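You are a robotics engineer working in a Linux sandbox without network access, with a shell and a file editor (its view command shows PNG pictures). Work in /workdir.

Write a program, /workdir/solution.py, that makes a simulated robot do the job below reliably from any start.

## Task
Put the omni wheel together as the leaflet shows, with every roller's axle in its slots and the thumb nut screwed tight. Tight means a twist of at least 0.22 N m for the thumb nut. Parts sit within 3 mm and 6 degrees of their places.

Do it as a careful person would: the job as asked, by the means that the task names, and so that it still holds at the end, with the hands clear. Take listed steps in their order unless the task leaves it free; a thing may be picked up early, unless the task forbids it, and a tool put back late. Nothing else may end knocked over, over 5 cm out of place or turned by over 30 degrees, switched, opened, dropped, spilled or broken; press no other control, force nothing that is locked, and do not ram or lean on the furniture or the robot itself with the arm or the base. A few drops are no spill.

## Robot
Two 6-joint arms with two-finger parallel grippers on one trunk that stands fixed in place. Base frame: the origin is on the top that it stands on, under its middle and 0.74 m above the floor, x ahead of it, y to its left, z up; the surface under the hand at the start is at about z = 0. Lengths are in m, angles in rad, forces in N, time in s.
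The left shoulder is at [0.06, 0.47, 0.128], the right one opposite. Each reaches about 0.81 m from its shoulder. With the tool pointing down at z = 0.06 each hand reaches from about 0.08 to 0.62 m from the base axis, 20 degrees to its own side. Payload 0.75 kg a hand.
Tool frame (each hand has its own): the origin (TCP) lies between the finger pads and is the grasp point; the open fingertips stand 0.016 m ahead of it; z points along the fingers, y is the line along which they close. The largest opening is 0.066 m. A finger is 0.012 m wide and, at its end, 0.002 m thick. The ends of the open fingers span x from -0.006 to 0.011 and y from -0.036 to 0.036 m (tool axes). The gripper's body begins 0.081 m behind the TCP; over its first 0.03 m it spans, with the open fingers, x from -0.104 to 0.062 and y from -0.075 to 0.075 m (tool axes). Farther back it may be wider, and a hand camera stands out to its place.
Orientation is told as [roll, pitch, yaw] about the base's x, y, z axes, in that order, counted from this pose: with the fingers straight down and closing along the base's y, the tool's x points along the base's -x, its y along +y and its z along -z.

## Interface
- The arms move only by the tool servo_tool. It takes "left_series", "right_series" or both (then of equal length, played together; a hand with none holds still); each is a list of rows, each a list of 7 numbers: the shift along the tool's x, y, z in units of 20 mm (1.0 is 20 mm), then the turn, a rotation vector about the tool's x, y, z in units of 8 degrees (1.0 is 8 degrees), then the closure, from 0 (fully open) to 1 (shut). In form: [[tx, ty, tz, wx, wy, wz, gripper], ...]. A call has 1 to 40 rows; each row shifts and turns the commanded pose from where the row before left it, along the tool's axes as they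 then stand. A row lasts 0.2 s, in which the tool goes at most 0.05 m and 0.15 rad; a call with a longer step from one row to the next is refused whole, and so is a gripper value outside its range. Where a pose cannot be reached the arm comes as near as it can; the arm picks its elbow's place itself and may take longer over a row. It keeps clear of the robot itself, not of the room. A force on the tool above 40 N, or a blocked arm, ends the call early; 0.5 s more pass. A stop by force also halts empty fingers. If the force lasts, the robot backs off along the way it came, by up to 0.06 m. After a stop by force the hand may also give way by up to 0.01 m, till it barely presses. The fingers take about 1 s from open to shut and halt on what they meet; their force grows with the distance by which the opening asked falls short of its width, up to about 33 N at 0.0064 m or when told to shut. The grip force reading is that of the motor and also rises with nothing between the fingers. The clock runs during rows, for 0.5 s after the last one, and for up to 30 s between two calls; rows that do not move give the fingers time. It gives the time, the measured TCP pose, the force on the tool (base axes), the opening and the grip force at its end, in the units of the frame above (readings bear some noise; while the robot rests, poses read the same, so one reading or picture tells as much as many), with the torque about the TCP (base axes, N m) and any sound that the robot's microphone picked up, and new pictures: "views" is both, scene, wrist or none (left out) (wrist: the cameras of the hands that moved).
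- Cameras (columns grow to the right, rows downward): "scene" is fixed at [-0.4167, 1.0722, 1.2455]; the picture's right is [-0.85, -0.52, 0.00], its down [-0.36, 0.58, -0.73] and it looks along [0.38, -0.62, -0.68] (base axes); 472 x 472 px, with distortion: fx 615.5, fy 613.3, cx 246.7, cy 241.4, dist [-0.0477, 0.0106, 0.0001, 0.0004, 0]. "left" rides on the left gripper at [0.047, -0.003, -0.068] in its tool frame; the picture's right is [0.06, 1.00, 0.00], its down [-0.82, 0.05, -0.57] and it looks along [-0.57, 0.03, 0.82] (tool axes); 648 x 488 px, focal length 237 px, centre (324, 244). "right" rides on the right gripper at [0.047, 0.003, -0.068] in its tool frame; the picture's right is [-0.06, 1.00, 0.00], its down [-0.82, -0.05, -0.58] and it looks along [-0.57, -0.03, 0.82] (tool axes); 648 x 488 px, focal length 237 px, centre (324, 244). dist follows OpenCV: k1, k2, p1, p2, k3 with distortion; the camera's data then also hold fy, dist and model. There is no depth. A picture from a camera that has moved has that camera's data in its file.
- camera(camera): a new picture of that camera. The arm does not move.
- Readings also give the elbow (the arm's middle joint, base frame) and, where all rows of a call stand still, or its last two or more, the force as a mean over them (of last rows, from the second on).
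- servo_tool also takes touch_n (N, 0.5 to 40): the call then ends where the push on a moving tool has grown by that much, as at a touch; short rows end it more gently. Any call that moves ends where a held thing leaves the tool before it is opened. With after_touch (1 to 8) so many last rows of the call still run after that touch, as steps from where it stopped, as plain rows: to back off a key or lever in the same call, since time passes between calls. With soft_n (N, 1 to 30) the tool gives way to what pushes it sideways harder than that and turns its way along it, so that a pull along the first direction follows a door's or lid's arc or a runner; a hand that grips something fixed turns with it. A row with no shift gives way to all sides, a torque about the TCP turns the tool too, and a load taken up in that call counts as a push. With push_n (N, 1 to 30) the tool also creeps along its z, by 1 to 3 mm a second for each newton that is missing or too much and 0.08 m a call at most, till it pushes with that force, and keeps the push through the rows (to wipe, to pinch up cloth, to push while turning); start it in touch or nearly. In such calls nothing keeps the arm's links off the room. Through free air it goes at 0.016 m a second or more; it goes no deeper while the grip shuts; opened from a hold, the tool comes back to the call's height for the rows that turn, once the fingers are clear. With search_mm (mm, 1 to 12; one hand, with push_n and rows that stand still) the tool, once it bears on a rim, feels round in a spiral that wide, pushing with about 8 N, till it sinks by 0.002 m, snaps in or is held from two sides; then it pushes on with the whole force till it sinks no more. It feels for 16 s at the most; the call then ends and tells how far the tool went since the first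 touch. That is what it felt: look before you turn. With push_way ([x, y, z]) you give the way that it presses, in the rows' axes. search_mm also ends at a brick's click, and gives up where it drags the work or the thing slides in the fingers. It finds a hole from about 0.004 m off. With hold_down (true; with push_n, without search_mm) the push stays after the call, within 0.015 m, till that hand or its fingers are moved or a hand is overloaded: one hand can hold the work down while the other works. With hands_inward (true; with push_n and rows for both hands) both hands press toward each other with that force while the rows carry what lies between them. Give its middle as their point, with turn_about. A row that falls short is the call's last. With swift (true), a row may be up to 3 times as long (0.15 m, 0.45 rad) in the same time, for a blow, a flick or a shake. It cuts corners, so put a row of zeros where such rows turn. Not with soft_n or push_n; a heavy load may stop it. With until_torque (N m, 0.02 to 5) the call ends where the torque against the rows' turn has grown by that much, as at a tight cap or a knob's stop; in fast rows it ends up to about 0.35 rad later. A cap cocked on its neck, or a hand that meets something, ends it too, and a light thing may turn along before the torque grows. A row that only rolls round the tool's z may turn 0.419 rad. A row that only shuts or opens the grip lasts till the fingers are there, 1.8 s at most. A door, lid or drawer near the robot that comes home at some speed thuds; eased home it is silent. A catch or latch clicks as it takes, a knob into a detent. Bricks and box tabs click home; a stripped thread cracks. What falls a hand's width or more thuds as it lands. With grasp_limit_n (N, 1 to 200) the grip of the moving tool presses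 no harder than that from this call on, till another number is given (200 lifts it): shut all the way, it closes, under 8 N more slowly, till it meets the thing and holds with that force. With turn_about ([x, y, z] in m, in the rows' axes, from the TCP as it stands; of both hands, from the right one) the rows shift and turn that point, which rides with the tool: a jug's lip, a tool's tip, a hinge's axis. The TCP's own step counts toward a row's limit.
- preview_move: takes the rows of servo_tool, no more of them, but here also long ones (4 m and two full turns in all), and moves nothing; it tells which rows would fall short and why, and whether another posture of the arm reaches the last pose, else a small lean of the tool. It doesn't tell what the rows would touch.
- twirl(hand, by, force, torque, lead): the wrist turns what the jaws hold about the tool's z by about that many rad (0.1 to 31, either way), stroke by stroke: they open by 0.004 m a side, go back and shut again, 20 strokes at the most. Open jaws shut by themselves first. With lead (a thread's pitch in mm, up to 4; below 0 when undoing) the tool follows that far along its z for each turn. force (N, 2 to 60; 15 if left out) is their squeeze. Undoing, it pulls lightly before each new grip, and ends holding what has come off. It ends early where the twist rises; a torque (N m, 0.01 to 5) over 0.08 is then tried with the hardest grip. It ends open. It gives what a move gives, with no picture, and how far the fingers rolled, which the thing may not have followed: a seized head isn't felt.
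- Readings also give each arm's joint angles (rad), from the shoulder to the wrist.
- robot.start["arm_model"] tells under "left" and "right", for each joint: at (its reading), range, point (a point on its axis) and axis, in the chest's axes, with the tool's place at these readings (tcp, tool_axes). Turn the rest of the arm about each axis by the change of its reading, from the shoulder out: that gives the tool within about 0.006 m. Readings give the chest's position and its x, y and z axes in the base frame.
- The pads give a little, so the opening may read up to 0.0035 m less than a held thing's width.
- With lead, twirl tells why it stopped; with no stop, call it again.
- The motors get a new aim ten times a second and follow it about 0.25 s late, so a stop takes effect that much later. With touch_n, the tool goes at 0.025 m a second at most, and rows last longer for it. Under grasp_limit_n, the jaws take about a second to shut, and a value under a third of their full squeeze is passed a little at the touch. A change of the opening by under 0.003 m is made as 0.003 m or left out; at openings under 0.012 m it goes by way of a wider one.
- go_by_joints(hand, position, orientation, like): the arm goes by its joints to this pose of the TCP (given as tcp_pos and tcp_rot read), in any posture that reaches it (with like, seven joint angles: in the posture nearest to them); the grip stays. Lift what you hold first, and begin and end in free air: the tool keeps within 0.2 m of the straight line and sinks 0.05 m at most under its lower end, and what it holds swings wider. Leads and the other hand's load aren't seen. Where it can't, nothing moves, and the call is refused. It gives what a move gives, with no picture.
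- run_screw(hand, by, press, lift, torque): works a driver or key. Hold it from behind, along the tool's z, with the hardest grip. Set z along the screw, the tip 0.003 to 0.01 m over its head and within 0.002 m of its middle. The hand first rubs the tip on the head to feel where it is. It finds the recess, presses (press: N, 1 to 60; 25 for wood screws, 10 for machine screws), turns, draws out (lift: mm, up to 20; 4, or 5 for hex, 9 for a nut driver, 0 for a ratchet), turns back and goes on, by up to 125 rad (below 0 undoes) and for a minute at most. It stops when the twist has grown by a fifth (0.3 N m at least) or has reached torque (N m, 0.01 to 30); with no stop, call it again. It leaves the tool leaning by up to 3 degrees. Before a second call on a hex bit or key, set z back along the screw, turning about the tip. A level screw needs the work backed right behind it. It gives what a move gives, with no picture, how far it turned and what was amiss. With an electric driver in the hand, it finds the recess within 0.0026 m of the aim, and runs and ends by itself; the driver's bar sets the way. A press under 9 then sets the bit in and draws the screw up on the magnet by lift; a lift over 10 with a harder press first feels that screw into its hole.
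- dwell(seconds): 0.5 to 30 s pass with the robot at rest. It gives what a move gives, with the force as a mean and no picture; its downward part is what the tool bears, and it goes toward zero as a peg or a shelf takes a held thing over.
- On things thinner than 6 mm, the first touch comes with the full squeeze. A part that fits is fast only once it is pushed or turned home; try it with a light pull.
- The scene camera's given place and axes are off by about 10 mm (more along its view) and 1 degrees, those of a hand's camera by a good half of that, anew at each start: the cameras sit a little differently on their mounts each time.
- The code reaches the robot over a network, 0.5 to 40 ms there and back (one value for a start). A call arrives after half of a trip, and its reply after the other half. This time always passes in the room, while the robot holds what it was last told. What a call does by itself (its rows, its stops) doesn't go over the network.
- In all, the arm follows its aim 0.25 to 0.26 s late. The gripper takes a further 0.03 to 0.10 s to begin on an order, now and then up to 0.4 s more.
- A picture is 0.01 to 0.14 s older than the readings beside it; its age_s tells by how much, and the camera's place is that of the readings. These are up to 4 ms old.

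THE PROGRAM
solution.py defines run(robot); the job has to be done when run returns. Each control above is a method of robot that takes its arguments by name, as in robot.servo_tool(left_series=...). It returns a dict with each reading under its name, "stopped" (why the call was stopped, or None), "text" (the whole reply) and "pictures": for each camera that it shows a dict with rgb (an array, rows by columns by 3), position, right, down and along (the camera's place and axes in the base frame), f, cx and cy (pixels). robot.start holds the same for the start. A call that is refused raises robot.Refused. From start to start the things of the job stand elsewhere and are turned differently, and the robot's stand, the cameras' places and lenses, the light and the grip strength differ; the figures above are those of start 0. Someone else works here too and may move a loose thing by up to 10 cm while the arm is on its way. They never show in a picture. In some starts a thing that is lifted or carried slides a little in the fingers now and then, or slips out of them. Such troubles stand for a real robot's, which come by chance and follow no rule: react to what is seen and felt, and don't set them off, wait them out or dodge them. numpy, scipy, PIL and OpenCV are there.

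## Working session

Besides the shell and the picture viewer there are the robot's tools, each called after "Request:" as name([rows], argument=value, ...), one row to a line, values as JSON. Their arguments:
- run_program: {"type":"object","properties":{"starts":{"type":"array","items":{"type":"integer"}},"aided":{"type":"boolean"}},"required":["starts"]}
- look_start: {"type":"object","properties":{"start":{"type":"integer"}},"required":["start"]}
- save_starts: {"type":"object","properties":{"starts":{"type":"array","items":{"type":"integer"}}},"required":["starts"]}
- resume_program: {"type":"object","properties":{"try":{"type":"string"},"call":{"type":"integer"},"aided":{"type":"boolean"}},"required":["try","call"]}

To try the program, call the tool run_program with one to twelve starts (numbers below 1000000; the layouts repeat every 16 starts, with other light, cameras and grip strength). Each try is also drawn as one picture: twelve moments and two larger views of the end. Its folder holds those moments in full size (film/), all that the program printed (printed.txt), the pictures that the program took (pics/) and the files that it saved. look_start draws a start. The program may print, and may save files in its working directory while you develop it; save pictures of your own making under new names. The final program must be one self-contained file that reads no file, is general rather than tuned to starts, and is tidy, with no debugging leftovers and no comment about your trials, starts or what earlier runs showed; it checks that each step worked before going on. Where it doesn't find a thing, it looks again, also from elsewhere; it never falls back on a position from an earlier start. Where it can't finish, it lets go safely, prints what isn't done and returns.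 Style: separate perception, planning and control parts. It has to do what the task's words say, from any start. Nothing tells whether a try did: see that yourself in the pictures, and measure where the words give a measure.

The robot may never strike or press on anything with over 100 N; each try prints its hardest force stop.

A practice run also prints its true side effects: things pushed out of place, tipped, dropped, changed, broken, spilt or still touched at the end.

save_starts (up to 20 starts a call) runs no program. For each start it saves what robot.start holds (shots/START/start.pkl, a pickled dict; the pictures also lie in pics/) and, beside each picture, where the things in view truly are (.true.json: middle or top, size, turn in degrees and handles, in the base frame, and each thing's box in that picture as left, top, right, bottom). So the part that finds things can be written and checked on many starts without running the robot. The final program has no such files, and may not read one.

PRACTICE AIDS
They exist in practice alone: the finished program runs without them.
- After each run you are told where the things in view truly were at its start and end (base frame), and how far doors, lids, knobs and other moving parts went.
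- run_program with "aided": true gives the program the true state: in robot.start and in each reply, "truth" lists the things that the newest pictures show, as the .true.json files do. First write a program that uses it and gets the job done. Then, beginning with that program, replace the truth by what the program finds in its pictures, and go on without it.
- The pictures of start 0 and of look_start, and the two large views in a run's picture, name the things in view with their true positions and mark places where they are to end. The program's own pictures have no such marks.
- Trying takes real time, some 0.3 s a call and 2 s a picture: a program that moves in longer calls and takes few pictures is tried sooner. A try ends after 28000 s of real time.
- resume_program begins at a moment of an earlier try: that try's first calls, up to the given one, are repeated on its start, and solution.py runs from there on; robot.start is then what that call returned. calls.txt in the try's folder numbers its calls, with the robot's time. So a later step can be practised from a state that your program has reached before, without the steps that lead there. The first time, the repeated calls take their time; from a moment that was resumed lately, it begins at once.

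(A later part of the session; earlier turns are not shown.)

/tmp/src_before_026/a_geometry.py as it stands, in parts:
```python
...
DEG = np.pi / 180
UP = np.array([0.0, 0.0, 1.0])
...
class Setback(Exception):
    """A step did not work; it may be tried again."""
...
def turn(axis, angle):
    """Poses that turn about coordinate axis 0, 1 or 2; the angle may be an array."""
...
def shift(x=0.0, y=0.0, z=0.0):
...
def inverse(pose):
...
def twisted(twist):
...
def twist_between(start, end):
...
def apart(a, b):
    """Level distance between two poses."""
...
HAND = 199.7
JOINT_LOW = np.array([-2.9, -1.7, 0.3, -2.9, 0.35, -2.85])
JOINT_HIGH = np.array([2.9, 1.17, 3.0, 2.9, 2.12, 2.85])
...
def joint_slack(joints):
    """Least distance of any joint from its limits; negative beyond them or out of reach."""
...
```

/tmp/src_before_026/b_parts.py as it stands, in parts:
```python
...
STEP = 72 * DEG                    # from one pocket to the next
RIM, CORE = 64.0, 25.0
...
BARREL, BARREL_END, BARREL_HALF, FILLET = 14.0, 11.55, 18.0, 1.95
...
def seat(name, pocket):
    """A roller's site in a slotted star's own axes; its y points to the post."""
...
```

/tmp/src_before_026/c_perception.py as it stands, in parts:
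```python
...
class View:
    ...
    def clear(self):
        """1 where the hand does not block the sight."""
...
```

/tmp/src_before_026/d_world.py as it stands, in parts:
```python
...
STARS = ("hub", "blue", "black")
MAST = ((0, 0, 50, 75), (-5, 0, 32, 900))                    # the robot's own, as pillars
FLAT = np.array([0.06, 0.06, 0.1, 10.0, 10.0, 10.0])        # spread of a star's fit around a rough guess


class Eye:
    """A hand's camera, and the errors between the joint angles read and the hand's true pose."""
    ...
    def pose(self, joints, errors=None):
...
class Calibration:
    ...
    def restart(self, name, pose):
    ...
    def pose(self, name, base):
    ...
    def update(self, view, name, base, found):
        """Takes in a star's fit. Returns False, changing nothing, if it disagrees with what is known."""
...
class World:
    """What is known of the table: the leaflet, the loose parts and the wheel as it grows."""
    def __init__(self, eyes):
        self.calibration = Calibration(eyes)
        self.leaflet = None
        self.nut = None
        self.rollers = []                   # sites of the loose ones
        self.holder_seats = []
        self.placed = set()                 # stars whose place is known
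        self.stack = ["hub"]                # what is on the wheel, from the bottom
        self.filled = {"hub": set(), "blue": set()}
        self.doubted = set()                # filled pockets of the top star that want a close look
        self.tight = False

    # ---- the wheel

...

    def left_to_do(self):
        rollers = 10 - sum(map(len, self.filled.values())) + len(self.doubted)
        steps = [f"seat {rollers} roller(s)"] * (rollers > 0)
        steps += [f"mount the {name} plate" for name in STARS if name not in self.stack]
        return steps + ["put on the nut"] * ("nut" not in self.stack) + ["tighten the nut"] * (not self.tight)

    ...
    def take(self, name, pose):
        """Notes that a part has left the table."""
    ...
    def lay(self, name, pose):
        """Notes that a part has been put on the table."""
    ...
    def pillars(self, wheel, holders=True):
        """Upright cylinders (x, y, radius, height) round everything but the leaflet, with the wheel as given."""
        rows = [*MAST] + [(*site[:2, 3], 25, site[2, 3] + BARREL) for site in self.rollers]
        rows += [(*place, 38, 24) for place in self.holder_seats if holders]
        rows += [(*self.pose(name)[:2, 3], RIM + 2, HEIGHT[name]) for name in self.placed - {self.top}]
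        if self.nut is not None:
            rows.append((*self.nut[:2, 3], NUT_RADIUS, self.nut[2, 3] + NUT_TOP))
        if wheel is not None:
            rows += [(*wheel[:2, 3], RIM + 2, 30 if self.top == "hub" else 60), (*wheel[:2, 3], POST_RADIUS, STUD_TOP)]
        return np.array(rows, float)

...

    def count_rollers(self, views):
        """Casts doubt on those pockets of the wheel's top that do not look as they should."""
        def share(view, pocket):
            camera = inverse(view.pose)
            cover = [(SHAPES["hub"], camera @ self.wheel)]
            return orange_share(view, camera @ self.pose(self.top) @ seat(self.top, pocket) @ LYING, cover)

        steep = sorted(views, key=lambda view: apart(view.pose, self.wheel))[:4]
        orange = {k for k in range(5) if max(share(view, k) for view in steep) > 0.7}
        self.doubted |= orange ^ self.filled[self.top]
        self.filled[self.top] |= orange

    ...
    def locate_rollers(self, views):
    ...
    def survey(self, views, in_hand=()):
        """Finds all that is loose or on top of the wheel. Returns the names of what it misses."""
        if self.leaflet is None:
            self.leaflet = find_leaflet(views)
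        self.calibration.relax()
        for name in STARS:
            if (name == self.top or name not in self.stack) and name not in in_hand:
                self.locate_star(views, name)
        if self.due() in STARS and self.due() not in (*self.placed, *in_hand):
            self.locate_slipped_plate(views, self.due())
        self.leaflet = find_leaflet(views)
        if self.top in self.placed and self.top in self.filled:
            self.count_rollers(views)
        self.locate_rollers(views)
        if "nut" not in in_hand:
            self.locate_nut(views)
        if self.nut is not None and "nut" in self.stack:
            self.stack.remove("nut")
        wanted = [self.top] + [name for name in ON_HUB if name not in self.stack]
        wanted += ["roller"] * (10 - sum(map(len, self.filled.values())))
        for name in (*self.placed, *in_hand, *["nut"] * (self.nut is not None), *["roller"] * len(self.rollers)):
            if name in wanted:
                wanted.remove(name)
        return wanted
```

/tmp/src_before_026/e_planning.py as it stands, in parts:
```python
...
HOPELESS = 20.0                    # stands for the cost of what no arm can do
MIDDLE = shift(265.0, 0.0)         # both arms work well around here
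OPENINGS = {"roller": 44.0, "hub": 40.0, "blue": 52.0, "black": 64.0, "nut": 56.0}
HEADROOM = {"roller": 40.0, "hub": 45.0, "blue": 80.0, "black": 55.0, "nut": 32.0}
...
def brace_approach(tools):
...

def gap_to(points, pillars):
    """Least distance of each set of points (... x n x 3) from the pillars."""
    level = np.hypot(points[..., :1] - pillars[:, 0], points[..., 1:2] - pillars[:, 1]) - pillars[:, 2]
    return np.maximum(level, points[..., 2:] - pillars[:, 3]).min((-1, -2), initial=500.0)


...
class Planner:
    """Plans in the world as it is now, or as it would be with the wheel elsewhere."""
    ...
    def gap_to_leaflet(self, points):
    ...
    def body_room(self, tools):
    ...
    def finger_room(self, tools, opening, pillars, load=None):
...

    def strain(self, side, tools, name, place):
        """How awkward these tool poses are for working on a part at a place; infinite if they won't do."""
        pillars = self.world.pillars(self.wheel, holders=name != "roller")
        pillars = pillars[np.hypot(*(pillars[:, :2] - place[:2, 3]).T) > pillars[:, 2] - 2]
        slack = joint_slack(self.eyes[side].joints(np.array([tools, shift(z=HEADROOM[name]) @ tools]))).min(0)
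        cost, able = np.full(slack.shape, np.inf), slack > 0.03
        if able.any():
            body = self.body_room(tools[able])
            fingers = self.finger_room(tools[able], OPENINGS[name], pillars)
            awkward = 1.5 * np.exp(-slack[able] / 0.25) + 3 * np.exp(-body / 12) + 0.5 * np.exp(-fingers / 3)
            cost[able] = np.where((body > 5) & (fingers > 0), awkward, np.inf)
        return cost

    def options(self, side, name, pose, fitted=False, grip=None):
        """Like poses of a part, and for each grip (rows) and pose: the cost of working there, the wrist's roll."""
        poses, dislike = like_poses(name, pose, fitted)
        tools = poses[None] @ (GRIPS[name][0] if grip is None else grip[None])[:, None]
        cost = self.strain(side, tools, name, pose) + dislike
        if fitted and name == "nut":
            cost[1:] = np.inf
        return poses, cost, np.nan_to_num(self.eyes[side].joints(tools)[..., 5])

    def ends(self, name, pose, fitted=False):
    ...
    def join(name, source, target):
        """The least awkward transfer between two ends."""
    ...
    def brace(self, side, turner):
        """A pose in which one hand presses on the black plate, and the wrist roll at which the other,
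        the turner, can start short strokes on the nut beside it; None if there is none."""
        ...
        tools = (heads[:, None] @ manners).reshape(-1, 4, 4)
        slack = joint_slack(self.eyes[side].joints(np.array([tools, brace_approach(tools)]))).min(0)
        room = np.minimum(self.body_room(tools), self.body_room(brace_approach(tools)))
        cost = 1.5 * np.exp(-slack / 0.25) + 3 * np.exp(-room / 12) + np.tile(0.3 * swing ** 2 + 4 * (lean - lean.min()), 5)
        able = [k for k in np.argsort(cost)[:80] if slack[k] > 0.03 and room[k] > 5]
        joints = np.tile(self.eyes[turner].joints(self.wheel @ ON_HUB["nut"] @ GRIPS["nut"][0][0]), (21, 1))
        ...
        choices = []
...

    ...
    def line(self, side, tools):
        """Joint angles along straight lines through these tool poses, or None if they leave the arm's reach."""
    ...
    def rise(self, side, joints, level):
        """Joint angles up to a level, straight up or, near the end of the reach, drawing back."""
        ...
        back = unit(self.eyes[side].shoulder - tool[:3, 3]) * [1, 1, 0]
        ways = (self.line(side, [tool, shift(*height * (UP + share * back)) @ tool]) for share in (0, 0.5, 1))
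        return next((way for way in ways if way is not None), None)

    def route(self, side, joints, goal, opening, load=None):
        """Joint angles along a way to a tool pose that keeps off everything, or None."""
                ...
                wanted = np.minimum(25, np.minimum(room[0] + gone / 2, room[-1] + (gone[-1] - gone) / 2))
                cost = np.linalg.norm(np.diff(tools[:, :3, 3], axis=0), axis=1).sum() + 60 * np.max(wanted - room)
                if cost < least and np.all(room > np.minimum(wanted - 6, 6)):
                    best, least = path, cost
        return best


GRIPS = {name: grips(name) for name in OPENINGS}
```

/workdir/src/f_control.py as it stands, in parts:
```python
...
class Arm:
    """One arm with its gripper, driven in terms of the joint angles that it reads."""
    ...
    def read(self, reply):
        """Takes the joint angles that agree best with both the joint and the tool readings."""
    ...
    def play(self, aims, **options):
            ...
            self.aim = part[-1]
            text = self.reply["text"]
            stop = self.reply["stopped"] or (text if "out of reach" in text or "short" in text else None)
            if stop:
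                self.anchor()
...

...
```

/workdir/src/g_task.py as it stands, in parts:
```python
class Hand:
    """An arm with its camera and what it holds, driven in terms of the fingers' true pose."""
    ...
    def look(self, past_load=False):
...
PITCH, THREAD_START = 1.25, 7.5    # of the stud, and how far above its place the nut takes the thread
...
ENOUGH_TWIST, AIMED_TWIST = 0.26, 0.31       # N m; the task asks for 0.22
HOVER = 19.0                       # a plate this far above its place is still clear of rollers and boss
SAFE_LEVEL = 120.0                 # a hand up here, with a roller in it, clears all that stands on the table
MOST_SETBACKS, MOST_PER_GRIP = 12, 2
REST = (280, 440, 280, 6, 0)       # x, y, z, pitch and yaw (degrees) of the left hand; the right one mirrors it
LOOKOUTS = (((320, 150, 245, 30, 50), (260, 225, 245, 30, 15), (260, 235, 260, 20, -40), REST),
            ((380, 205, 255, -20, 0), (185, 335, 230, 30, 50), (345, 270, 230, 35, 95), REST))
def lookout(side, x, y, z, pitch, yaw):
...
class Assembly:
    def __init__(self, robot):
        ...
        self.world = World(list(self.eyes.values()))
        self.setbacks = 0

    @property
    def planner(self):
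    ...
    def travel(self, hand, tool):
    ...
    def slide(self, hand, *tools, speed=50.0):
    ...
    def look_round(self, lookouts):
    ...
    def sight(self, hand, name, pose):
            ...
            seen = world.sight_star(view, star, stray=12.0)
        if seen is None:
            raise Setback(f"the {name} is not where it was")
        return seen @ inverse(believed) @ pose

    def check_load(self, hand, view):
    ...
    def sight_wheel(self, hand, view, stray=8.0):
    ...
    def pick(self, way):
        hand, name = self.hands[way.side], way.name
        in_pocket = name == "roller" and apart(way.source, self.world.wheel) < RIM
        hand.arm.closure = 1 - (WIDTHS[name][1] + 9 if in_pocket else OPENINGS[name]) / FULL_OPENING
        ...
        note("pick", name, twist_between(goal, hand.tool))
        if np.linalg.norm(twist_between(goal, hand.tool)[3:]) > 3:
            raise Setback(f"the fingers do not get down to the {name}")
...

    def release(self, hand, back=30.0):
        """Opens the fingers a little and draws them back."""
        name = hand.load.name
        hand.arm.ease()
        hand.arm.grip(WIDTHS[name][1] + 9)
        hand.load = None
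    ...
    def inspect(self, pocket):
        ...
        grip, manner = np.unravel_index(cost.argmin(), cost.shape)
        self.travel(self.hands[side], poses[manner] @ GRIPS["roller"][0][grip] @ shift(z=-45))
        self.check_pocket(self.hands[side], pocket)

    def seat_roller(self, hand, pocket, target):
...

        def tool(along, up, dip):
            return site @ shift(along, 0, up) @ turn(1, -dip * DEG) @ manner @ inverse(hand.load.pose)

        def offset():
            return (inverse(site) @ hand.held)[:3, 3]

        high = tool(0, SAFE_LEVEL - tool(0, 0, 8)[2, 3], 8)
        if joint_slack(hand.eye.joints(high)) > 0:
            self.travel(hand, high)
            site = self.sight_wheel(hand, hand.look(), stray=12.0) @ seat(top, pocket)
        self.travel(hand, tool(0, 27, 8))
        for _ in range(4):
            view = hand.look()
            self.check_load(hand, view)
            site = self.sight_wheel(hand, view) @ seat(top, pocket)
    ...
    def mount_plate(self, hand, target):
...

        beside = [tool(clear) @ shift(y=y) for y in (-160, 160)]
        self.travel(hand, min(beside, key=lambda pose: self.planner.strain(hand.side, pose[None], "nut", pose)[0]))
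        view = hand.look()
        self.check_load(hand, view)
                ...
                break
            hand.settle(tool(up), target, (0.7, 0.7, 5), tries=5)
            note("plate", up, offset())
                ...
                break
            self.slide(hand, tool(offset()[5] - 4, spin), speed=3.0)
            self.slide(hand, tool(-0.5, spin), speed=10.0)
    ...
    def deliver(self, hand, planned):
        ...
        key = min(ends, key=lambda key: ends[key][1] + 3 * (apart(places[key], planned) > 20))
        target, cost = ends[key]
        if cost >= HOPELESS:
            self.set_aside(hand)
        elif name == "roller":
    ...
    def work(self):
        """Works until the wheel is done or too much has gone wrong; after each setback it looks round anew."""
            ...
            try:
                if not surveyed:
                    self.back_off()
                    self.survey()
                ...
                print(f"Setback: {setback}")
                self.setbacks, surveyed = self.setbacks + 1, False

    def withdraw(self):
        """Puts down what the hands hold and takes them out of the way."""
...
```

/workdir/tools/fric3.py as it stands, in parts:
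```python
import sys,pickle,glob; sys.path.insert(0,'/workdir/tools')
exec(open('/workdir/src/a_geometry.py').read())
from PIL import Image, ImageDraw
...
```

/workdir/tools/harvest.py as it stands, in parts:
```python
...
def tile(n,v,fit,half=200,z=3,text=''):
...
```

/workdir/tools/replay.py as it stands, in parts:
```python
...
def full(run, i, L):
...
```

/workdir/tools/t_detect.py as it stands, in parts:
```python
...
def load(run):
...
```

```bash
cd /workdir; python3 - <<'EOF'
def sub(p,pairs):
    s=open(p).read()
    for a,b in pairs:
        if isinstance(a,tuple): i=s.index(a[0]); j=s.index(a[1],i); s=s[:i]+b+s[j:]
        else:
            assert s.count(a)==1,(p,a,s.count(a)); s=s.replace(a,b)
    open(p,'w').write(s)
open('tools/sub.py','w').write('''def sub(p,pairs):
    p='/workdir/src/'+p; s=open(p).read()
    for a,b in pairs:
        if isinstance(a,tuple): i=s.index(a[0]); j=s.index(a[1],i); s=s[:i]+b+s[j:]
        else:
            assert s.count(a)==1,(p,a,s.count(a)); s=s.replace(a,b)
    open(p,'w').write(s)
''')
sub('src/a_geometry.py',[("[-2.9, -1.7, 0.3, -2.9","[-2.9, -1.7, 0.5, -2.9")])
sub('src/d_world.py',[
("MAST = ((0, 0, 50, 75), (-5, 0, 32, 900))                    # the robot's own, as pillars\n",
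 "MAST = ((0, 0, 50, 75), (-5, 0, 32, 900))                    # the robot's own, as pillars\nARM_FOOT = 100, 220                                          # radius and height of the pillar round a shoulder\n"),
("        self.tight = False\n","        self.tight = False\n        self.shunned = []                   # sides and tool poses with which something went wrong\n"),
("        rows = [*MAST] + [(*site[:2, 3], 25, site[2, 3] + BARREL) for site in self.rollers]\n",
 "        rows = [*MAST] + [(*eye.shoulder[:2], *ARM_FOOT) for eye in self.calibration.eyes]\n        rows += [(*site[:2, 3], 25, site[2, 3] + BARREL) for site in self.rollers]\n"),
("    def left_to_do(self):\n        rollers = 10 - sum(map(len, self.filled.values())) + len(self.doubted)\n",
 "    def empty_pockets(self):\n        return 10 - sum(map(len, self.filled.values()))\n\n    def left_to_do(self):\n        rollers = self.empty_pockets() + len(self.doubted)\n"),
("    def count_rollers(self, views):","    def count_rollers(self, views, in_hand):"),
("        self.doubted |= orange ^ self.filled[self.top]\n","        if len(self.rollers) + in_hand.count(\"roller\") >= self.empty_pockets():\n            orange &= self.filled[self.top]\n        self.doubted |= orange ^ self.filled[self.top]\n"),
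("""        if self.top in self.placed and self.top in self.filled:
            self.count_rollers(views)
        self.locate_rollers(views)
""","""        self.locate_rollers(views)
        if self.top in self.placed and self.top in self.filled:
            self.count_rollers(views, in_hand)
"""),
('["roller"] * (10 - sum(map(len, self.filled.values())))','["roller"] * self.empty_pockets()'),
])
sub('src/e_planning.py',[
("MIDDLE = shift(265.0, 0.0) ","STRETCHED = 0.72                   # with its elbow straighter than this an arm is clumsy\nMIDDLE = shift(265.0, 0.0) "),
("def gap_to(points, pillars):",'''def posture_cost(joints):
    """How awkward an arm is at these joint angles: near a limit, or stretched out."""
    elbow = np.nan_to_num(joints[..., 2])
    return 1.5 * np.exp(-joint_slack(joints) / 0.25) + 3 * np.exp((STRETCHED - elbow) / 0.13)


def gap_to(points, pillars):'''),
(("    def strain(self, side, tools, name, place):","    def options(self"),'''    def distrust(self, side, tools, place):
        """A cost for tool poses like those with which something went wrong at this place."""
        cost = np.zeros(tools.shape[:-2])
        for other, tool in self.world.shunned:
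            if other == side and apart(tool, place) < 25:
                cost += 0.4 + 1.5 * ((tools[..., :3, :3] * tool[:3, :3]).sum((-1, -2)) > 1 + 2 * np.cos(10 * DEG))
        return cost

    def strain(self, side, tools, name, place):
        """How awkward these tool poses are for working on a part at a place; infinite if they won't do."""
        pillars = self.world.pillars(self.wheel, holders=name != "roller")
        pillars = pillars[np.hypot(*(pillars[:, :2] - place[:2, 3]).T) > pillars[:, 2] - 2]
        joints = self.eyes[side].joints(np.array([tools, shift(z=HEADROOM[name]) @ tools]))
        able = ((joint_slack(joints) > 0.03) & (joints[..., 2] > STRETCHED)).all(0)
        cost = np.full(able.shape, np.inf)
        if able.any():
            body = self.body_room(tools[able])
            fingers = self.finger_room(tools[able], OPENINGS[name], pillars)
            awkward = posture_cost(joints).max(0)[able] + 3 * np.exp(-body / 12) + 0.5 * np.exp(-fingers / 3)
            cost[able] = np.where((body > 5) & (fingers > 0), awkward, np.inf)
        return cost + self.distrust(side, tools, place)

    def awkwardness(self, side, tools, load=None):
        """The cost of holding the hand in these poses; with a load, that has to keep off everything too."""
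        room = self.body_room(tools)
        if load:
            room = np.minimum(room, self.finger_room(tools, OPENINGS[load.name], self.pillars, load))
        return posture_cost(self.eyes[side].joints(tools)) + 3 * np.exp(-room / 12)

    def beside(self, side, tool, load):
        """A pose near the given one above the wheel from which the camera sees the wheel past a plate in the hand."""
        swing, aside = np.array(list(product(np.arange(-90, 91, 15) * DEG, (-160, 160)))).T
        tools = self.wheel @ turn(2, swing) @ inverse(self.wheel) @ tool @ np.array([shift(y=y) for y in aside])
        return tools[(self.awkwardness(side, tools, load) + swing ** 2).argmin()]

'''),
("""        slack = joint_slack(self.eyes[side].joints(np.array([tools, brace_approach(tools)]))).min(0)
        room = np.minimum(self.body_room(tools), self.body_room(brace_approach(tools)))
        cost = 1.5 * np.exp(-slack / 0.25) + 3 * np.exp(-room / 12) + np.tile(0.3 * swing ** 2 + 4 * (lean - lean.min()), 5)
""","""        both = np.array([tools, brace_approach(tools)])
        slack, room = joint_slack(self.eyes[side].joints(both)).min(0), self.body_room(both).min(0)
        cost = self.awkwardness(side, both).max(0) + np.tile(0.3 * swing ** 2 + 4 * (lean - lean.min()), 5)
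"""),
("""        ways = (self.line(side, [tool, shift(*height * (UP + share * back)) @ tool]) for share in (0, 0.5, 1))
        return next((way for way in ways if way is not None), None)
""","""        ways = (self.line(side, [tool, shift(*height * (UP + share * back)) @ tool]) for share in (0, 0.5, 1))
        return min((way for way in ways if way is not None), key=lambda way: max(STRETCHED + 0.15 - way[-1, 2], 0),
                   default=None)
"""),
("""                cost = np.linalg.norm(np.diff(tools[:, :3, 3], axis=0), axis=1).sum() + 60 * np.max(wanted - room)
""","""                cost = np.linalg.norm(np.diff(tools[:, :3, 3], axis=0), axis=1).sum() + 60 * np.max(wanted - room)
                cost += 500 * max(STRETCHED + 0.1 - path[:, 2].min(), 0)
"""),
])
sub('src/f_control.py',[
("""            text = self.reply["text"]
            stop = self.reply["stopped"] or (text if "out of reach" in text or "short" in text else None)
""","""            complaints = (line for line in self.reply["text"].splitlines() if "out of reach" in line or "short" in line)
            stop = self.reply["stopped"] or next(complaints, None)
""")])
sub('src/g_task.py',[
("        self.setbacks = 0\n","        self.setbacks = 0\n        self.attempt = None         # the side and tool pose of the step in progress\n"),
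("""        in_pocket = name == "roller" and""","""        self.attempt = way.side, way.source @ way.grip
        in_pocket = name == "roller" and"""),
("        if np.linalg.norm(twist_between(goal, hand.tool)[3:]) > 3:","        if np.abs(twist_between(goal, hand.tool)[3:]).max() > 3:"),
("""        name = hand.load.name
        self.travel(hand, shift(z=25)""","""        name = hand.load.name
        self.attempt = hand.side, pose @ inverse(hand.load.pose)
        self.travel(hand, shift(z=25)"""),
("""            if seen is None:
                raise Setback("a roller is not in its pocket")
            world.rollers.append(seen)
""","""            if seen is not None:
                world.rollers.append(seen)
            elif len(world.rollers) < world.empty_pockets():
                raise Setback("a roller is not in its pocket")
"""),
("""        self.travel(self.hands[side], poses[manner] @ GRIPS["roller"][0][grip] @ shift(z=-45))
""","""        self.attempt = side, poses[manner] @ GRIPS["roller"][0][grip]
        self.travel(self.hands[side], self.attempt[1] @ shift(z=-45))
"""),
(("        def tool(along, up, dip):","        self.travel(hand, tool(0, 27, 8))"),'''        def tool(along, up, dip):
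            dipped = shift(sense * along, 0, up) @ turn(1, -sense * dip * DEG)
            return site @ dipped @ manner @ inverse(hand.load.pose)

        def offset():
            return (inverse(site) @ hand.held)[:3, 3]

        dips = site @ shift(z=27) @ turn(1, np.array([-8, 8]) * DEG) @ manner @ inverse(hand.load.pose)
        sense = (1, -1)[self.planner.awkwardness(hand.side, dips).argmin()]
        way_up = self.planner.rise(hand.side, hand.eye.joints(tool(0, 27, 8)), SAFE_LEVEL)
        if way_up is not None:
            self.travel(hand, hand.eye.tool(way_up[-1]))
            site = self.sight_wheel(hand, hand.look(), stray=12.0) @ seat(top, pocket)
'''),
("""        beside = [tool(clear) @ shift(y=y) for y in (-160, 160)]
        self.travel(hand, min(beside, key=lambda pose: self.planner.strain(hand.side, pose[None], "nut", pose)[0]))
""","""        self.travel(hand, self.planner.beside(hand.side, tool(clear), hand.load))
"""),
(("            hand.settle(tool(up), target, (0.7, 0.7, 5), tries=5)","            self.slide(hand, tool(offset()[5] - 4, spin), speed=3.0)"),'''            hand.settle(tool(up), target, (0.8, 0.8, 3), tries=4)
            note("plate", up, offset())
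        else:
            for _ in range(3):
                self.slide(hand, tool(13), speed=10.0)
                note("plate entry0", offset())
                if offset()[5] > ENTERED:
                    hand.settle(tool(12.5), target, (0.6, 0.6, 1.2), tries=5)
                note("plate entry", offset())
                self.slide(hand, tool(4), speed=10.0)
                note("plate down", offset())
                if offset()[5] < ENTERED:
                    self.slide(hand, tool(-0.5), speed=10.0)
                    hand.settle(tool(-0.5), target, (3, 3, 1.5), tries=5)
                    break
            self.check_load(hand, hand.look())
        note("plate end", offset())
        for spin in (1.5, -1.5, 3, -3):
            if not 2.5 < offset()[5] < 14:
                break
'''),
("HOVER = 19.0                       # a plate this far above its place is still clear of rollers and boss\n",
 "HOVER, ENTERED = 20.0, 9.5         # above its place, a plate is still clear of rollers and boss, or already on them\n"),
("""        target, cost = ends[key]
""","""        target, cost = ends[key]
        self.attempt = hand.side, target @ inverse(hand.load.pose)
"""),
("""            try:
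                if not surveyed:""","""            self.attempt = None
            try:
                if not surveyed:"""),
("""                self.setbacks, surveyed = self.setbacks + 1, False
""","""                self.setbacks, surveyed = self.setbacks + 1, False
                self.world.shunned += [self.attempt] if self.attempt else []
"""),
("MOST_SETBACKS, MOST_PER_GRIP = 12, 2","MOST_SETBACKS, MOST_PER_GRIP = 16, 2"),
])
EOF
cat > tools/dry.py <<'EOF'
# kinematic dry run of the whole job: ideal arms, ideal sight
import sys,time,pickle,json,glob,traceback,warnings
for f in sorted(glob.glob('/workdir/src/[a-g]_*.py')): exec(compile(open(f).read(),f,'exec'))
np.set_printoptions(precision=2,suppress=True,linewidth=200)
LOG=[]; VERB=False
def note(*a):
    if VERB: print('   ',*a)
    if a[0]=='next': LOG.append(f'{a[2][0]}{a[1][:2] if a[1]!="roller" else ""}{a[3]:.1f}'+('' if a[4] else 'R'))
    if a[0]=='stand': LOG.append(f'(hub {a[3].round()}>{a[4].round()})')
    if a[0]=='SETBACK': LOG.append(f'<<{a[1]}>>')
    if a[0]=='brace': LOG.append(f'brace{a[1][0]:.1f}')
def watch(*a): pass
def brief(*a): return ['']
def tr(*a): return []
_print=print
S={}
def follow(s,path,speed=0,**k):
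    assert np.isfinite(path).all()
    S['elbow']=min(S['elbow'],path[:,2].min()); s.joints=path[-1].copy()
    J=S['job']
    if J.world.leaflet is not None:
        T=J.eyes[s.side].tool(path); r=J.planner.body_room(T).min()
        if r<S['room']: S['room']=r; S['where']=(len(LOG),T[J.planner.body_room(T).argmin()][:3,3].round())
def settle(s,goal,gauge,tries=0):
    assert np.isfinite(goal).all()
    S['fine']=min(S['fine'],goal[2]); s.joints=goal.copy(); return True
def roll(s,a,pace=0,**k):
    s.joints=s.joints+[0,0,0,0,0,a]; assert abs(s.joints[5])<3.1,s.joints
    if 'push_n' in k: S['gap']-=a/2/np.pi*PITCH
    return .4 if s.closure>.9 else 0
def grip(s,o): s.closure=1-o/66; s.opening=max(o,30)
Arm.follow,Arm.settle,Arm.roll,Arm.grip=follow,settle,roll,grip
Arm.anchor=Arm.ease=Arm.press=lambda *a,**k:None
Hand.look=lambda s,**k:None; Hand.holds=lambda s,n:True
def jit(mm,deg): return twisted(np.r_[0,0,RNG.normal()*deg*DEG,RNG.normal(size=2)*mm,0])
World.sight_star=lambda s,v,name,*a,**k:s.pose(name)
World.sight_roller=lambda s,v,site,*a,**k:site@(jit(2,1.5) if 'swings' not in k else np.eye(4))
World.sight_nut=lambda s,v,p,*a,**k:p@jit(2,5)
def sight_load(s,v,load):
    if getattr(load,'seen',0): return load.pose
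    load.seen=1; return twisted(RNG.normal(size=6)*[.005,.03 if load.name!='nut' else .005,.01,.6,.3,1])@load.pose
World.sight_load=sight_load
World.sight_started_nut=lambda s,v,h:shift(z=S['gap'])@turn(2,RNG.uniform(0,.5))
def layout(w,k,noise,moved):
    T={}
    for f in glob.glob(f'/workdir/shots/{k}/pics/*.true.json'):
        j=json.load(open(f)); j=j if isinstance(j,list) else j.get('things',j)
        for t in j: T[t['name'],tuple(t['centre'])]=t
    w.leaflet={4:shift(490,-23),9:shift(510,84),10:shift(518,-107),14:shift(503,-6),2:shift(530,60),8:shift(510,10),5:shift(515,0)}.get(k,shift(515,0))
    G=jit(4*noise,.6*noise)
    for (n,c),t in T.items():
        p=G@shift(c[0]*1000,c[1]*1000)@turn(2,t['yaw']*DEG)
        if n=='roller':
            if all(apart(p,r)>20 for r in w.rollers): w.rollers.append(shift(z=21)@p@turn(2,np.pi/2))
        elif n=='roller holder':
            for i in range(-2,3):
                if all(apart(p@shift(0,58.1*i,21),r)>20 for r in w.rollers): w.rollers.append(p@shift(0,58.1*i,21))
        elif n=='thumb nut': w.nut=p
        elif 'leaf' in n: w.leaflet=p@turn(2,np.pi/2)@shift(-96.5)
        else:
            m={'wheel hub':'hub','blue hub plate':'blue','black hub plate':'black'}[n]; w.calibration.restart(m,p@turn(2,STEP/2*(m=='blue'))); w.placed.add(m)
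    w.leaflet=w.leaflet@jit(6*noise,1.5*noise); w.holder_seats=[s[:2,3] for s in w.rollers]
    if len(w.rollers)!=10 or len(w.placed)!=3 or w.nut is None: LOG.append('INCOMPLETE')
    if moved:
        n=RNG.choice(['hub','blue','black','nut']); old=w.pose(n); w.take(n,old)
        for _ in range(100):
            a=RNG.uniform(0,7); p=shift(*RNG.uniform(50,100)*np.array([np.cos(a),np.sin(a)]))@old@turn(2,RNG.uniform(-1,1))
            P=Planner(w,{}); r=RIM if n!='nut' else 20
            if min(gap_to(p[None,None,:3,3],P.pillars)[0],P.gap_to_leaflet(p[None,None,:3,3])[0])>r+3 and p[0,3]>50: break
        else: p=old
        w.lay(n,p); LOG.append(f'[{n} at {p[:2,3].round()}]')
def dry(k,seed,moved=False):
    global RNG
    RNG=np.random.default_rng(1000*seed+k); LOG.clear()
    class R: start=pickle.load(open(f'/workdir/shots/{k}/start.pkl','rb'))
    job=Assembly(R); S.update(job=job,elbow=9,fine=9,room=999,gap=7.5,where=None)
    for e in job.eyes.values(): e.errors=e.errors+RNG.normal(size=18)*Eye.SPREAD*(seed>0)
    first=[1]
    def survey():
        if first:
            first.pop(); job.look_round.__func__
            for h in job.hands.values(): h.arm.joints=h.eye.joints(lookout(h.side,*REST)); h.parked=True
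            layout(job.world,k,seed>0,moved)
            if seed==1: [job.look_round(l) for l in LOOKOUTS]
        else: job.look_round(LOOKOUTS[0])
    job.survey=survey; t=time.time(); globals()['print']=lambda *a:_print(*a) if VERB else None
    try: job.work(); job.withdraw()
    except Exception: LOG.append(traceback.format_exc()[-700:])
    globals()['print']=_print
    print(k,seed,'OK ' if job.world.tight else 'FAIL',f"elbow {S['elbow']:.2f} fine {S['fine']:.2f} room {S['room']:.0f}",S['where'] if S['room']<3 else '',' '.join(LOG)[:520],'%.0fs'%(time.time()-t),flush=True)
    return job
if __name__=='__main__':
    ks=range(16) if sys.argv[1]=='all' else eval('['+sys.argv[1]+']'); VERB='v' in sys.argv
    for seed in eval('['+sys.argv[2]+']'):
        for k in ks: dry(k,seed,'m' in sys.argv)
EOF
cd tools; (timeout 560 python3 dry.py "*range(8)" 1 > /tmp/d1.txt 2>&1 &) ; timeout 560 python3 dry.py "*range(8,16)" 1 > /tmp/d2.txt 2>&1; sleep 10; cat /tmp/d1.txt /tmp/d2.txt
```

```text
0 1 OK  elbow 0.93 fine 1.02 room 23  r0.8 r0.9 r0.9 l1.0 l1.1 lbl1.1 l0.5 l0.5 l1.0 r0.6 r0.6 rbl0.6 rnu0.8 brace2.3 17s
1 1 OK  elbow 0.93 fine 1.03 room 22  (hub [323.  76.]>[230.  30.]) l0.8 l0.9 l0.9 r0.9 r1.1 lbl0.3 l0.4 l0.5 r0.6 r0.6 r0.6 rbl0.6 rnu1.1 brace1.9 17s
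2 1 OK  elbow 1.02 fine 1.21 room 21  r0.7 r0.6 l0.8 l0.9 l0.9 lbl0.4 l0.6 l0.5 r0.5 r0.7 r0.6 rbl1.2 rnu1.0R lnu0.5 brace2.6 15s
3 1 OK  elbow 0.89 fine 0.96 room 24  l0.8 l0.8 l0.9 r0.8 r0.7 lbl0.4 l0.5 l0.6 r0.6 r0.5 r0.6 rbl1.3 rnu1.3 brace2.1 16s
4 1 OK  elbow 0.89 fine 1.04 room 7  (hub [391.  30.]>[ 110. -100.]) l1.6 l1.4 r1.0 r1.0 r1.9 rbl0.5 <<the right arm has no way there>> rbl0.9 r0.9 r1.7 l0.7 l1.4 l1.3 rbl0.6 rnu0.4 brace2.3 16s
5 1 OK  elbow 0.88 fine 0.96 room 7  l0.9 l0.8 l0.9 r0.9 r1.1 lbl0.8 l0.6 l0.5 r0.5 r1.5 r0.7 rbl1.2 lnu2.3 brace2.1 13s
6 1 OK  elbow 0.89 fine 1.12 room 19  (hub [137.  68.]>[210.  20.]) l0.8 l1.1 l1.2 r1.1 r1.0 lbl0.4 l0.6 l0.9 r0.7 r0.9 r0.9 rbl1.0 rnu1.0 brace2.4 16s
7 1 OK  elbow 0.87 fine 0.87 room 1 (5, array([130.,  22., 120.])) l0.7 l1.2 r0.9 r1.1 r2.2 lbl0.6 l0.7 l0.7 l0.7 r0.7 r0.7 rbl1.2 rnu3.6 brace1.9 16s
8 1 OK  elbow 0.93 fine 0.98 room 28  l0.8 l1.0 r0.8 r1.0 r1.1 lbl1.5 l0.5 l0.6 l1.0 r0.5 r0.6 rbl0.6 rnu1.1 brace2.0 15s
9 1 OK  elbow 0.84 fine 0.87 room 21  l0.7 l0.9 l0.9 r0.9 r1.3 lbl0.3 l0.5 l0.7 l0.9 r0.6 r1.0 rbl2.4 lnu0.3 brace2.4 15s
10 1 OK  elbow 0.99 fine 1.07 room 23  r0.7 r0.7 r1.0 l0.9 l2.1 lbl1.0R rbl0.5 r0.6 r0.7 r0.8 r0.7 l0.9 rbl0.6 rnu0.4 brace1.9 15s
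11 1 OK  elbow 0.97 fine 1.15 room 23  (hub [163.  19.]>[250. -20.]) r0.8 r1.0 l0.9 l1.0 l1.0 lbl0.6 l0.6 l0.5 r0.5 r0.5 r0.6 rbl0.4 rnu0.4 brace2.6 17s
12 1 OK  elbow 0.87 fine 1.00 room 7  l0.7 l0.9 r0.8 r1.1 r2.5 lbl0.5 l0.6 l0.6 l0.8 r0.7 r0.6 rbl0.7 rnu0.9 brace2.0 15s
13 1 OK  elbow 1.01 fine 1.17 room 25  (hub [362. -23.]>[270. -10.]) r0.8 r0.7 r0.9 l0.9 l1.0 lbl0.6 l0.4 l0.5 l0.6 r0.6 r0.4 rbl0.7 rnu0.4 brace2.0 14s
14 1 OK  elbow 1.00 fine 1.07 room 2 (15, array([ 49., -85.,  53.])) (hub [364.   5.]>[240.  20.]) l0.9 l0.8 l1.0 r0.8 r1.0 lbl0.4 l0.7 l0.6 r0.6 r0.6 r0.6 rbl0.6 rnu2.7 <<the right arm has no way there>> brace2.1 15s
15 1 OK  elbow 0.89 fine 0.94 room 24  r0.9 r0.9 r1.0 l1.0 l1.0 lbl1.3 l0.7 l0.5 l1.1 r0.5 r0.6 rbl0.9 rnu1.3 brace2.4 15s
```

```bash
cd /workdir/tools; (timeout 570 python3 dry.py all 2,3 > /tmp/d1.txt 2>&1 &) ; timeout 570 python3 dry.py all 4,5 m > /tmp/d2.txt 2>&1; sleep 5; cat /tmp/d1.txt /tmp/d2.txt | sed -E 's/ [lr][01]\.[0-9]//g' | cut -c1-330
```

```text
0 2 OK  elbow 0.94 fine 0.97 room 25  lbl1.1 rbl0.6 rnu0.7 brace2.3 12s
1 2 OK  elbow 0.90 fine 1.02 room 20  (hub [319.  75.]>[230.  30.]) lbl0.4 rbl0.6 rnu1.3 brace1.9 14s
2 2 OK  elbow 1.02 fine 1.11 room 29  lbl0.4 rbl1.4 rnu1.6R lnu0.5 brace2.5 15s
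3 2 OK  elbow 0.81 fine 0.85 room 26  lbl0.5 rbl1.3 rnu2.2 brace1.9 11s
4 2 OK  elbow 0.89 fine 1.00 room 23  (hub [382.  25.]>[340.  30.]) r2.0 lbl0.6 rbl1.5 rnu0.5R lnu1.0 brace2.2 14s
5 2 OK  elbow 0.63 fine 0.81 room 15  lbl1.0 rbl1.3 lnu3.8 brace2.6 15s
6 2 OK  elbow 0.91 fine 1.07 room 24  (hub [138.  66.]>[240.  70.]) lbl0.3 rbl1.4 lnu0.9 brace2.7 16s
7 2 OK  elbow 0.95 fine 1.06 room 20  lbl0.6 rbl1.2 rnu1.8R lnu0.5 brace2.2 16s
8 2 OK  elbow 0.89 fine 0.99 room 26  lbl1.4 rbl0.7 rnu1.0 brace2.1 14s
9 2 OK  elbow 0.95 fine 1.11 room 23  lbl0.2 rbl0.6R lbl0.6 lnu0.3 brace2.8 14s
10 2 OK  elbow 0.85 fine 0.95 room 16  r2.3 lbl1.2R rbl0.4 rbl0.7 rnu0.4 brace1.9 13s
11 2 OK  elbow 1.04 fine 1.11 room 13  r2.0 lbl0.3 l2.6 rbl0.6 rnu0.7 brace1.9 14s
12 2 OK  elbow 0.96 fine 1.04 room 1 (6, array([134.,  -8.,  63.])) lbl0.4 rbl0.6 rnu1.0 brace2.0 14s
13 2 OK  elbow 1.03 fine 1.18 room 14  (hub [370. -20.]>[240. -10.]) lbl0.5 rbl0.6 rnu0.4 brace2.1 15s
14 2 OK  elbow 1.03 fine 1.14 room 8  (hub [367.   9.]>[230. -10.]) lbl0.5 rbl0.5 rnu1.8 brace2.1 14s
15 2 OK  elbow 0.97 fine 1.09 room 24  lbl1.4 rbl0.8 rnu0.6 brace2.1 12s
0 3 OK  elbow 0.91 fine 1.04 room 25  lbl0.9 rbl0.5 rnu0.7 brace2.3 12s
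1 3 OK  elbow 0.88 fine 0.99 room 22  lbl0.4 rbl2.0 rnu1.0R lnu0.3 brace2.1 13s
2 3 OK  elbow 0.98 fine 1.03 room 21  lbl0.3 rbl1.3 rnu1.1R lnu0.4 brace2.7 13s
3 3 OK  elbow 0.76 fine 0.81 room 24  lbl0.4 rbl1.3 rnu3.0 brace2.0 12s
4 3 OK  elbow 0.94 fine 1.09 room 8  (hub [393.  32.]>[ 110. -100.]) r2.0 rbl0.5 <<the right arm has no way there>> rbl0.9 rbl0.6 rnu0.4 brace2.3 12s
5 3 OK  elbow 0.81 fine 0.88 room 18  lbl0.9 rbl1.2 lnu3.0 brace2.2 11s
6 3 OK  elbow 0.91 fine 1.17 room 15  (hub [133.  76.]>[210.  40.]) lbl0.3 rbl0.9 lnu0.7 brace2.4 14s
7 3 OK  elbow 0.97 fine 1.20 room 14  lbl0.5 rbl1.2 rnu1.8R lnu0.5 brace2.2 13s
8 3 OK  elbow 1.02 fine 1.05 room 20  (hub [344. -12.]>[260. -40.]) lbl1.1 rbl0.5 rnu0.5 brace2.1 13s
9 3 OK  elbow 0.83 fine 0.86 room 20  lbl0.3 rbl2.6 lnu0.3 brace2.5 14s
10 3 OK  elbow 1.03 fine 1.03 room 23  l2.2 lbl0.8R rbl0.4 rbl0.6 rnu0.4 brace1.9 15s
11 3 OK  elbow 0.98 fine 1.07 room 8  r2.2 lbl0.3 l3.1 rbl0.5 rnu0.5 brace1.9 14s
12 3 OK  elbow 0.79 fine 0.98 room 11  lbl0.4 rbl0.7 rnu1.0 brace2.1 15s
13 3 OK  elbow 0.99 fine 1.17 room 23  (hub [364. -17.]>[270. -10.]) lbl0.6 rbl0.6 rnu0.4 brace2.1 16s
14 3 OK  elbow 0.97 fine 1.02 room 8  (hub [364.   7.]>[240.  20.]) lbl0.4 rbl0.7 rnu2.5 brace2.0 15s
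15 3 OK  elbow 0.98 fine 1.09 room 24  lbl1.3 rbl0.7 rnu0.6 brace2.3 14s
0 4 OK  elbow 0.89 fine 0.99 room 24  [blue at [337. 372.]] lbl0.8 rbl0.6 rnu1.0 brace2.4 12s
1 4 OK  elbow 0.87 fine 0.90 room 23  [black at [ 317. -325.]] lbl0.3 rbl2.4 rnu0.8R lnu0.4 brace2.2 14s
2 4 OK  elbow 0.88 fine 1.03 room 22  [hub at [364. 115.]] lbl0.4 rbl0.3R lbl0.3 rnu1.2R lnu0.3 brace2.2 12s
3 4 OK  elbow 0.92 fine 0.96 room 24  [hub at [327.  -5.]] lbl0.9 rbl1.3 rnu1.2 brace1.8 10s
4 4 OK  elbow 0.99 fine 0.99 room 10  [black at [ 160. -277.]] (hub [388.  21.]>[ 110. -110.]) rbl0.4 rbl0.5 rnu0.4 brace2.3 13s
5 4 OK  elbow 1.01 fine 1.14 room 20  [black at [ 438. -331.]] (hub [328.  29.]>[260.   0.]) lbl0.8 rbl0.5 rnu0.9 brace2.2 15s
6 4 OK  elbow 0.86 fine 1.07 room 18  [blue at [306. 461.]] (hub [134.  66.]>[210.  30.]) lbl0.3 rbl1.1 lnu1.0 brace2.3 15s
7 4 OK  elbow 0.94 fine 1.05 room 21  [blue at [335. 402.]] lbl0.3 rbl1.1 rnu1.7R lnu0.6 brace2.4 16s
8 4 OK  elbow 0.90 fine 1.09 room 23  [nut at [ 154. -120.]] (hub [343. -11.]>[250. -20.]) lbl0.8 rbl0.5 rnu0.5 brace2.3 15s
9 4 OK  elbow 0.75 fine 0.78 room 19  [black at [ 113. -212.]] lbl0.4 rbl2.7 lnu0.3 brace2.5 14s
10 4 OK  elbow 0.87 fine 0.90 room 23  [hub at [ 446. -127.]] (hub [ 446. -127.]>[ 130. -140.]) lbl3.8 rbl0.5 rnu0.4 brace2.8 14s
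11 4 OK  elbow 0.95 fine 1.13 room 23  [nut at [  80. -177.]] (hub [157.  26.]>[230.   0.]) lbl0.5 rbl0.5 rnu0.5 brace2.1 14s
12 4 OK  elbow 0.85 fine 1.00 room 9  [black at [  74. -283.]] r2.1 lbl0.5 rbl0.7 rnu1.0 brace2.1 15s
13 4 OK  elbow 0.88 fine 1.08 room 22  [blue at [236. 336.]] (hub [360. -11.]>[250. -20.]) lbl0.8 rbl0.6 rnu0.4 brace2.6 13s
14 4 OK  elbow 1.05 fine 1.16 room 7  [black at [ 171. -325.]] (hub [366.   7.]>[230. -10.]) lbl0.5 rbl0.8 rnu2.0 brace1.9 14s
15 4 OK  elbow 0.98 fine 1.14 room 15  [hub at [412. -10.]] (hub [412. -10.]>[300. -30.]) lbl1.2 rbl0.6 rnu0.6 brace2.7 13s
0 5 OK  elbow 0.95 fine 1.03 room 22  [nut at [ 259. -314.]] lbl1.0 rbl0.5 rnu0.6 brace2.2 12s
1 5 OK  elbow 0.92 fine 1.02 room 21  [blue at [279. 478.]] lbl0.4 rbl2.1 rnu1.1R lnu0.4 brace2.3 15s
2 5 OK  elbow 1.02 fine 1.17 room 17  [nut at [ 540. -188.]] lbl0.4 rbl1.3 rnu2.1R lnu0.5 brace2.8 15s
3 5 OK  elbow 0.89 fine 0.94 room 26  [nut at [ 333. -278.]] lbl0.4 rbl1.3 rnu1.3 brace2.1 12s
4 5 OK  elbow 0.99 fine 1.08 room 23  [nut at [332. -60.]] (hub [386.  30.]>[350.  40.]) lbl0.6 rbl1.6 rnu0.7R lnu0.6 brace2.0 12s
5 5 OK  elbow 0.71 fine 0.84 room 9  [blue at [288. 405.]] lbl0.5 rbl1.2 lnu3.2 brace2.3 13s
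6 5 OK  elbow 0.90 fine 0.93 room 7  [hub at [185. 116.]] lbl0.3 rbl2.0 <<the right arm has no way there>> rbl2.7 lnu0.6 brace2.6 13s
7 5 OK  elbow 0.97 fine 1.05 room 15  [nut at [ 455. -232.]] (hub [197.  52.]>[230.  20.]) lbl0.6 rbl1.0 rnu0.7 brace1.9 12s
8 5 OK  elbow 0.92 fine 0.95 room 25  [nut at [  77. -236.]] lbl1.4 rbl0.7 rnu1.3 brace2.2 12s
9 5 OK  elbow 0.98 fine 1.16 room 23  [hub at [247. 139.]] lbl0.3 rbl0.7R lbl0.4 lnu0.4 brace2.6 14s
10 5 OK  elbow 0.85 fine 1.09 room 21  [hub at [ 341. -149.]] (hub [ 341. -149.]>[ 320. -110.]) lbl1.2R rbl0.3 rbl0.7 rnu0.5 brace2.4 15s
11 5 OK  elbow 1.04 fine 1.19 room 19  [blue at [410. 259.]] (hub [157.  17.]>[240. -10.]) lbl0.5 rbl0.4 rnu0.4 brace2.3 16s
12 5 OK  elbow 0.86 fine 0.93 room 13  [blue at [382. 278.]] lbl0.4 rbl0.6 rnu1.7 brace2.1 16s
13 5 OK  elbow 0.89 fine 1.14 room 19  [hub at [425.  -0.]] (hub [425.  -0.]>[250. -20.]) lbl0.6 rbl0.5 rnu0.3 brace2.2 16s
14 5 OK  elbow 0.94 fine 1.10 room 17  [nut at [129. -62.]] (hub [370.   6.]>[240.   0.]) lbl0.5 rbl0.5 rnu0.6 brace2.4 14s
15 5 OK  elbow 0.79 fine 1.05 room 23  [black at [ 198. -277.]] lbl1.5 rbl0.6 rnu0.7 brace2.2 14s
```

```bash
cd /workdir/tools; cat > o.py <<'EOF'
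import dry,sys
from dry import *
route=Planner.route
def r2(P,side,joints,goal,opening,load=None):
    p=route(P,side,joints,goal,opening,load)
    if p is None:
        eye=P.eyes[side]; T=np.array([eye.tool(joints),goal]); pr=dry._print
        pr(side,'from',T[0,:3,3],joints,'to',goal[:3,3],eye.joints(goal),'room',P.body_room(T),P.finger_room(T,opening,P.pillars,load))
        for level in (0,100,140,190,250):
            up,down=P.rise(side,joints,level),P.rise(side,eye.joints(goal),level)
            if up is None or down is None: pr(level,up is None,down is None); continue
            o=[]
            for detour in (0,-70,70,-150,150):
                middle = eye.joints(shift(detour, 0, 0.2 * abs(detour)) @ eye.tool((up[-1] + down[-1]) / 2))
                if joint_slack(middle)<-.06: continue
                path = np.vstack([up[:-1], np.linspace(up[-1], middle, 14)[:-1],np.linspace(middle, down[-1], 14), down[-2::-1]])
                tools=eye.tool(path); o.append((detour,int(P.body_room(tools).min()),int(P.finger_room(tools,opening,P.pillars,load).min())))
            pr(level,o)
    return p
Planner.route=r2
dry.dry(4,1); dry.dry(14,1); dry.dry(6,5,True)
EOF
python3 o.py | cut -c1-260
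```

```text
Traceback (most recent call last):
  File "/workdir/tools/o.py", line 21, in <module>
    dry.dry(4,1); dry.dry(14,1); dry.dry(6,5,True)
    ^^^^^^^
AttributeError: 'function' object has no attribute 'dry'
```

```bash
cd /workdir/tools; sed -i 's/^import dry,sys/import sys,builtins/; s/dry\._print/builtins.print/; s/dry\.dry(/dry(/g' o.py; python3 o.py | cut -c1-260
```

```text
right from [ 38.69 -99.45  55.02] [ 1.9   0.12  2.18 -0.82  0.92 -1.97] to [204.54  15.46  79.55] [ 1.26  0.58  1.22 -0.01  1.44  1.98] room [25.97 74.45] [16.34 22.9 ]
0 [(0, -28, 0), (-70, -36, -23), (70, -36, -4), (-150, -37, -30), (150, -20, -4)]
100 [(0, -28, -1), (-70, -39, -24), (70, -34, 9), (-150, -38, -28), (150, -19, 11)]
140 [(0, -28, -2), (-70, -39, -24), (70, -36, 9), (-150, -39, -29), (150, -20, 14)]
190 [(0, -30, -3), (-70, -37, -25), (70, -38, 8), (-150, -39, -30), (150, -22, 13)]
250 [(0, -33, 16), (-70, -23, 0), (70, -15, 16), (-150, -37, -17), (150, 0, 16)]
4 1 OK  elbow 0.89 fine 1.04 room 7  (hub [391.  30.]>[ 110. -100.]) l1.6 l1.4 r1.0 r1.0 r1.9 rbl0.5 <<the right arm has no way there>> rbl0.9 r0.9 r1.7 l0.7 l1.4 l1.3 rbl0.6 rnu0.4 brace2.3 19s
right from [ 48.69 -85.08  52.5 ] [ 1.6   0.24  1.89 -0.03  1.06  1.79] to [240.04  20.02 112.6 ] [ 1.22  0.63  1.05 -0.03  1.51 -2.36] room [ 1.62 97.21] [12.8   9.05]
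0 [(0, -15, 4), (-70, -38, -12), (70, 0, 2), (-150, -37, -31), (150, 0, 6)]
100 [(0, -15, 8), (-70, -37, -12), (70, 0, 9), (-150, -39, -30), (150, 1, 9)]
140 [(0, -15, 8), (-70, -37, -12), (70, 0, 9), (-150, -39, -30), (150, 1, 9)]
190 [(0, -13, 9), (-70, -39, -15), (70, 1, 9), (-150, -34, -27), (150, 1, 9)]
250 [(0, -10, 9), (-70, -31, -7), (70, 1, 9), (-150, -34, -24), (150, 1, 9)]
14 1 OK  elbow 1.00 fine 1.07 room 2 (15, array([ 49., -85.,  53.])) (hub [364.   5.]>[240.  20.]) l0.9 l0.8 l1.0 r0.8 r1.0 lbl0.4 l0.7 l0.6 r0.6 r0.6 r0.6 rbl0.6 rnu2.7 <<the right arm has no way there>> brace2.1 16s
right from [125.98  94.02  90.21] [ 1.48  0.58  1.21 -0.17  1.03 -0.34] to [  21.1  -269.15   59.47] [ 1.73 -0.08  2.3  -0.03  1.27 -0.14] room [14.59 63.17] [12.46 20.18]
0 [(0, -35, -22), (-70, -37, -27), (70, -9, 12), (-150, -35, -28), (150, 9, 10)]
100 [(0, -34, -22), (-70, -38, -29), (70, -8, 12), (-150, -35, -29), (150, 11, 12)]
140 [(0, -34, -22), (-70, -39, -29), (70, -7, 12), (-150, -36, -29), (150, 11, 12)]
190 [(0, -34, -22), (-70, -38, -29), (70, -8, 12), (-150, -36, -29), (150, 11, 12)]
250 [(0, -31, 3), (-70, -37, -18), (70, -11, 12), (-150, -37, -27), (150, -11, 12)]
6 5 OK  elbow 0.90 fine 0.93 room 7  [hub at [185. 116.]] l0.9 l1.0 l1.1 r0.9 r1.2 lbl0.3 l0.6 l0.8 l1.2 r0.6 r1.0 rbl2.0 <<the right arm has no way there>> rbl2.7 lnu0.6 brace2.6 13s
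```

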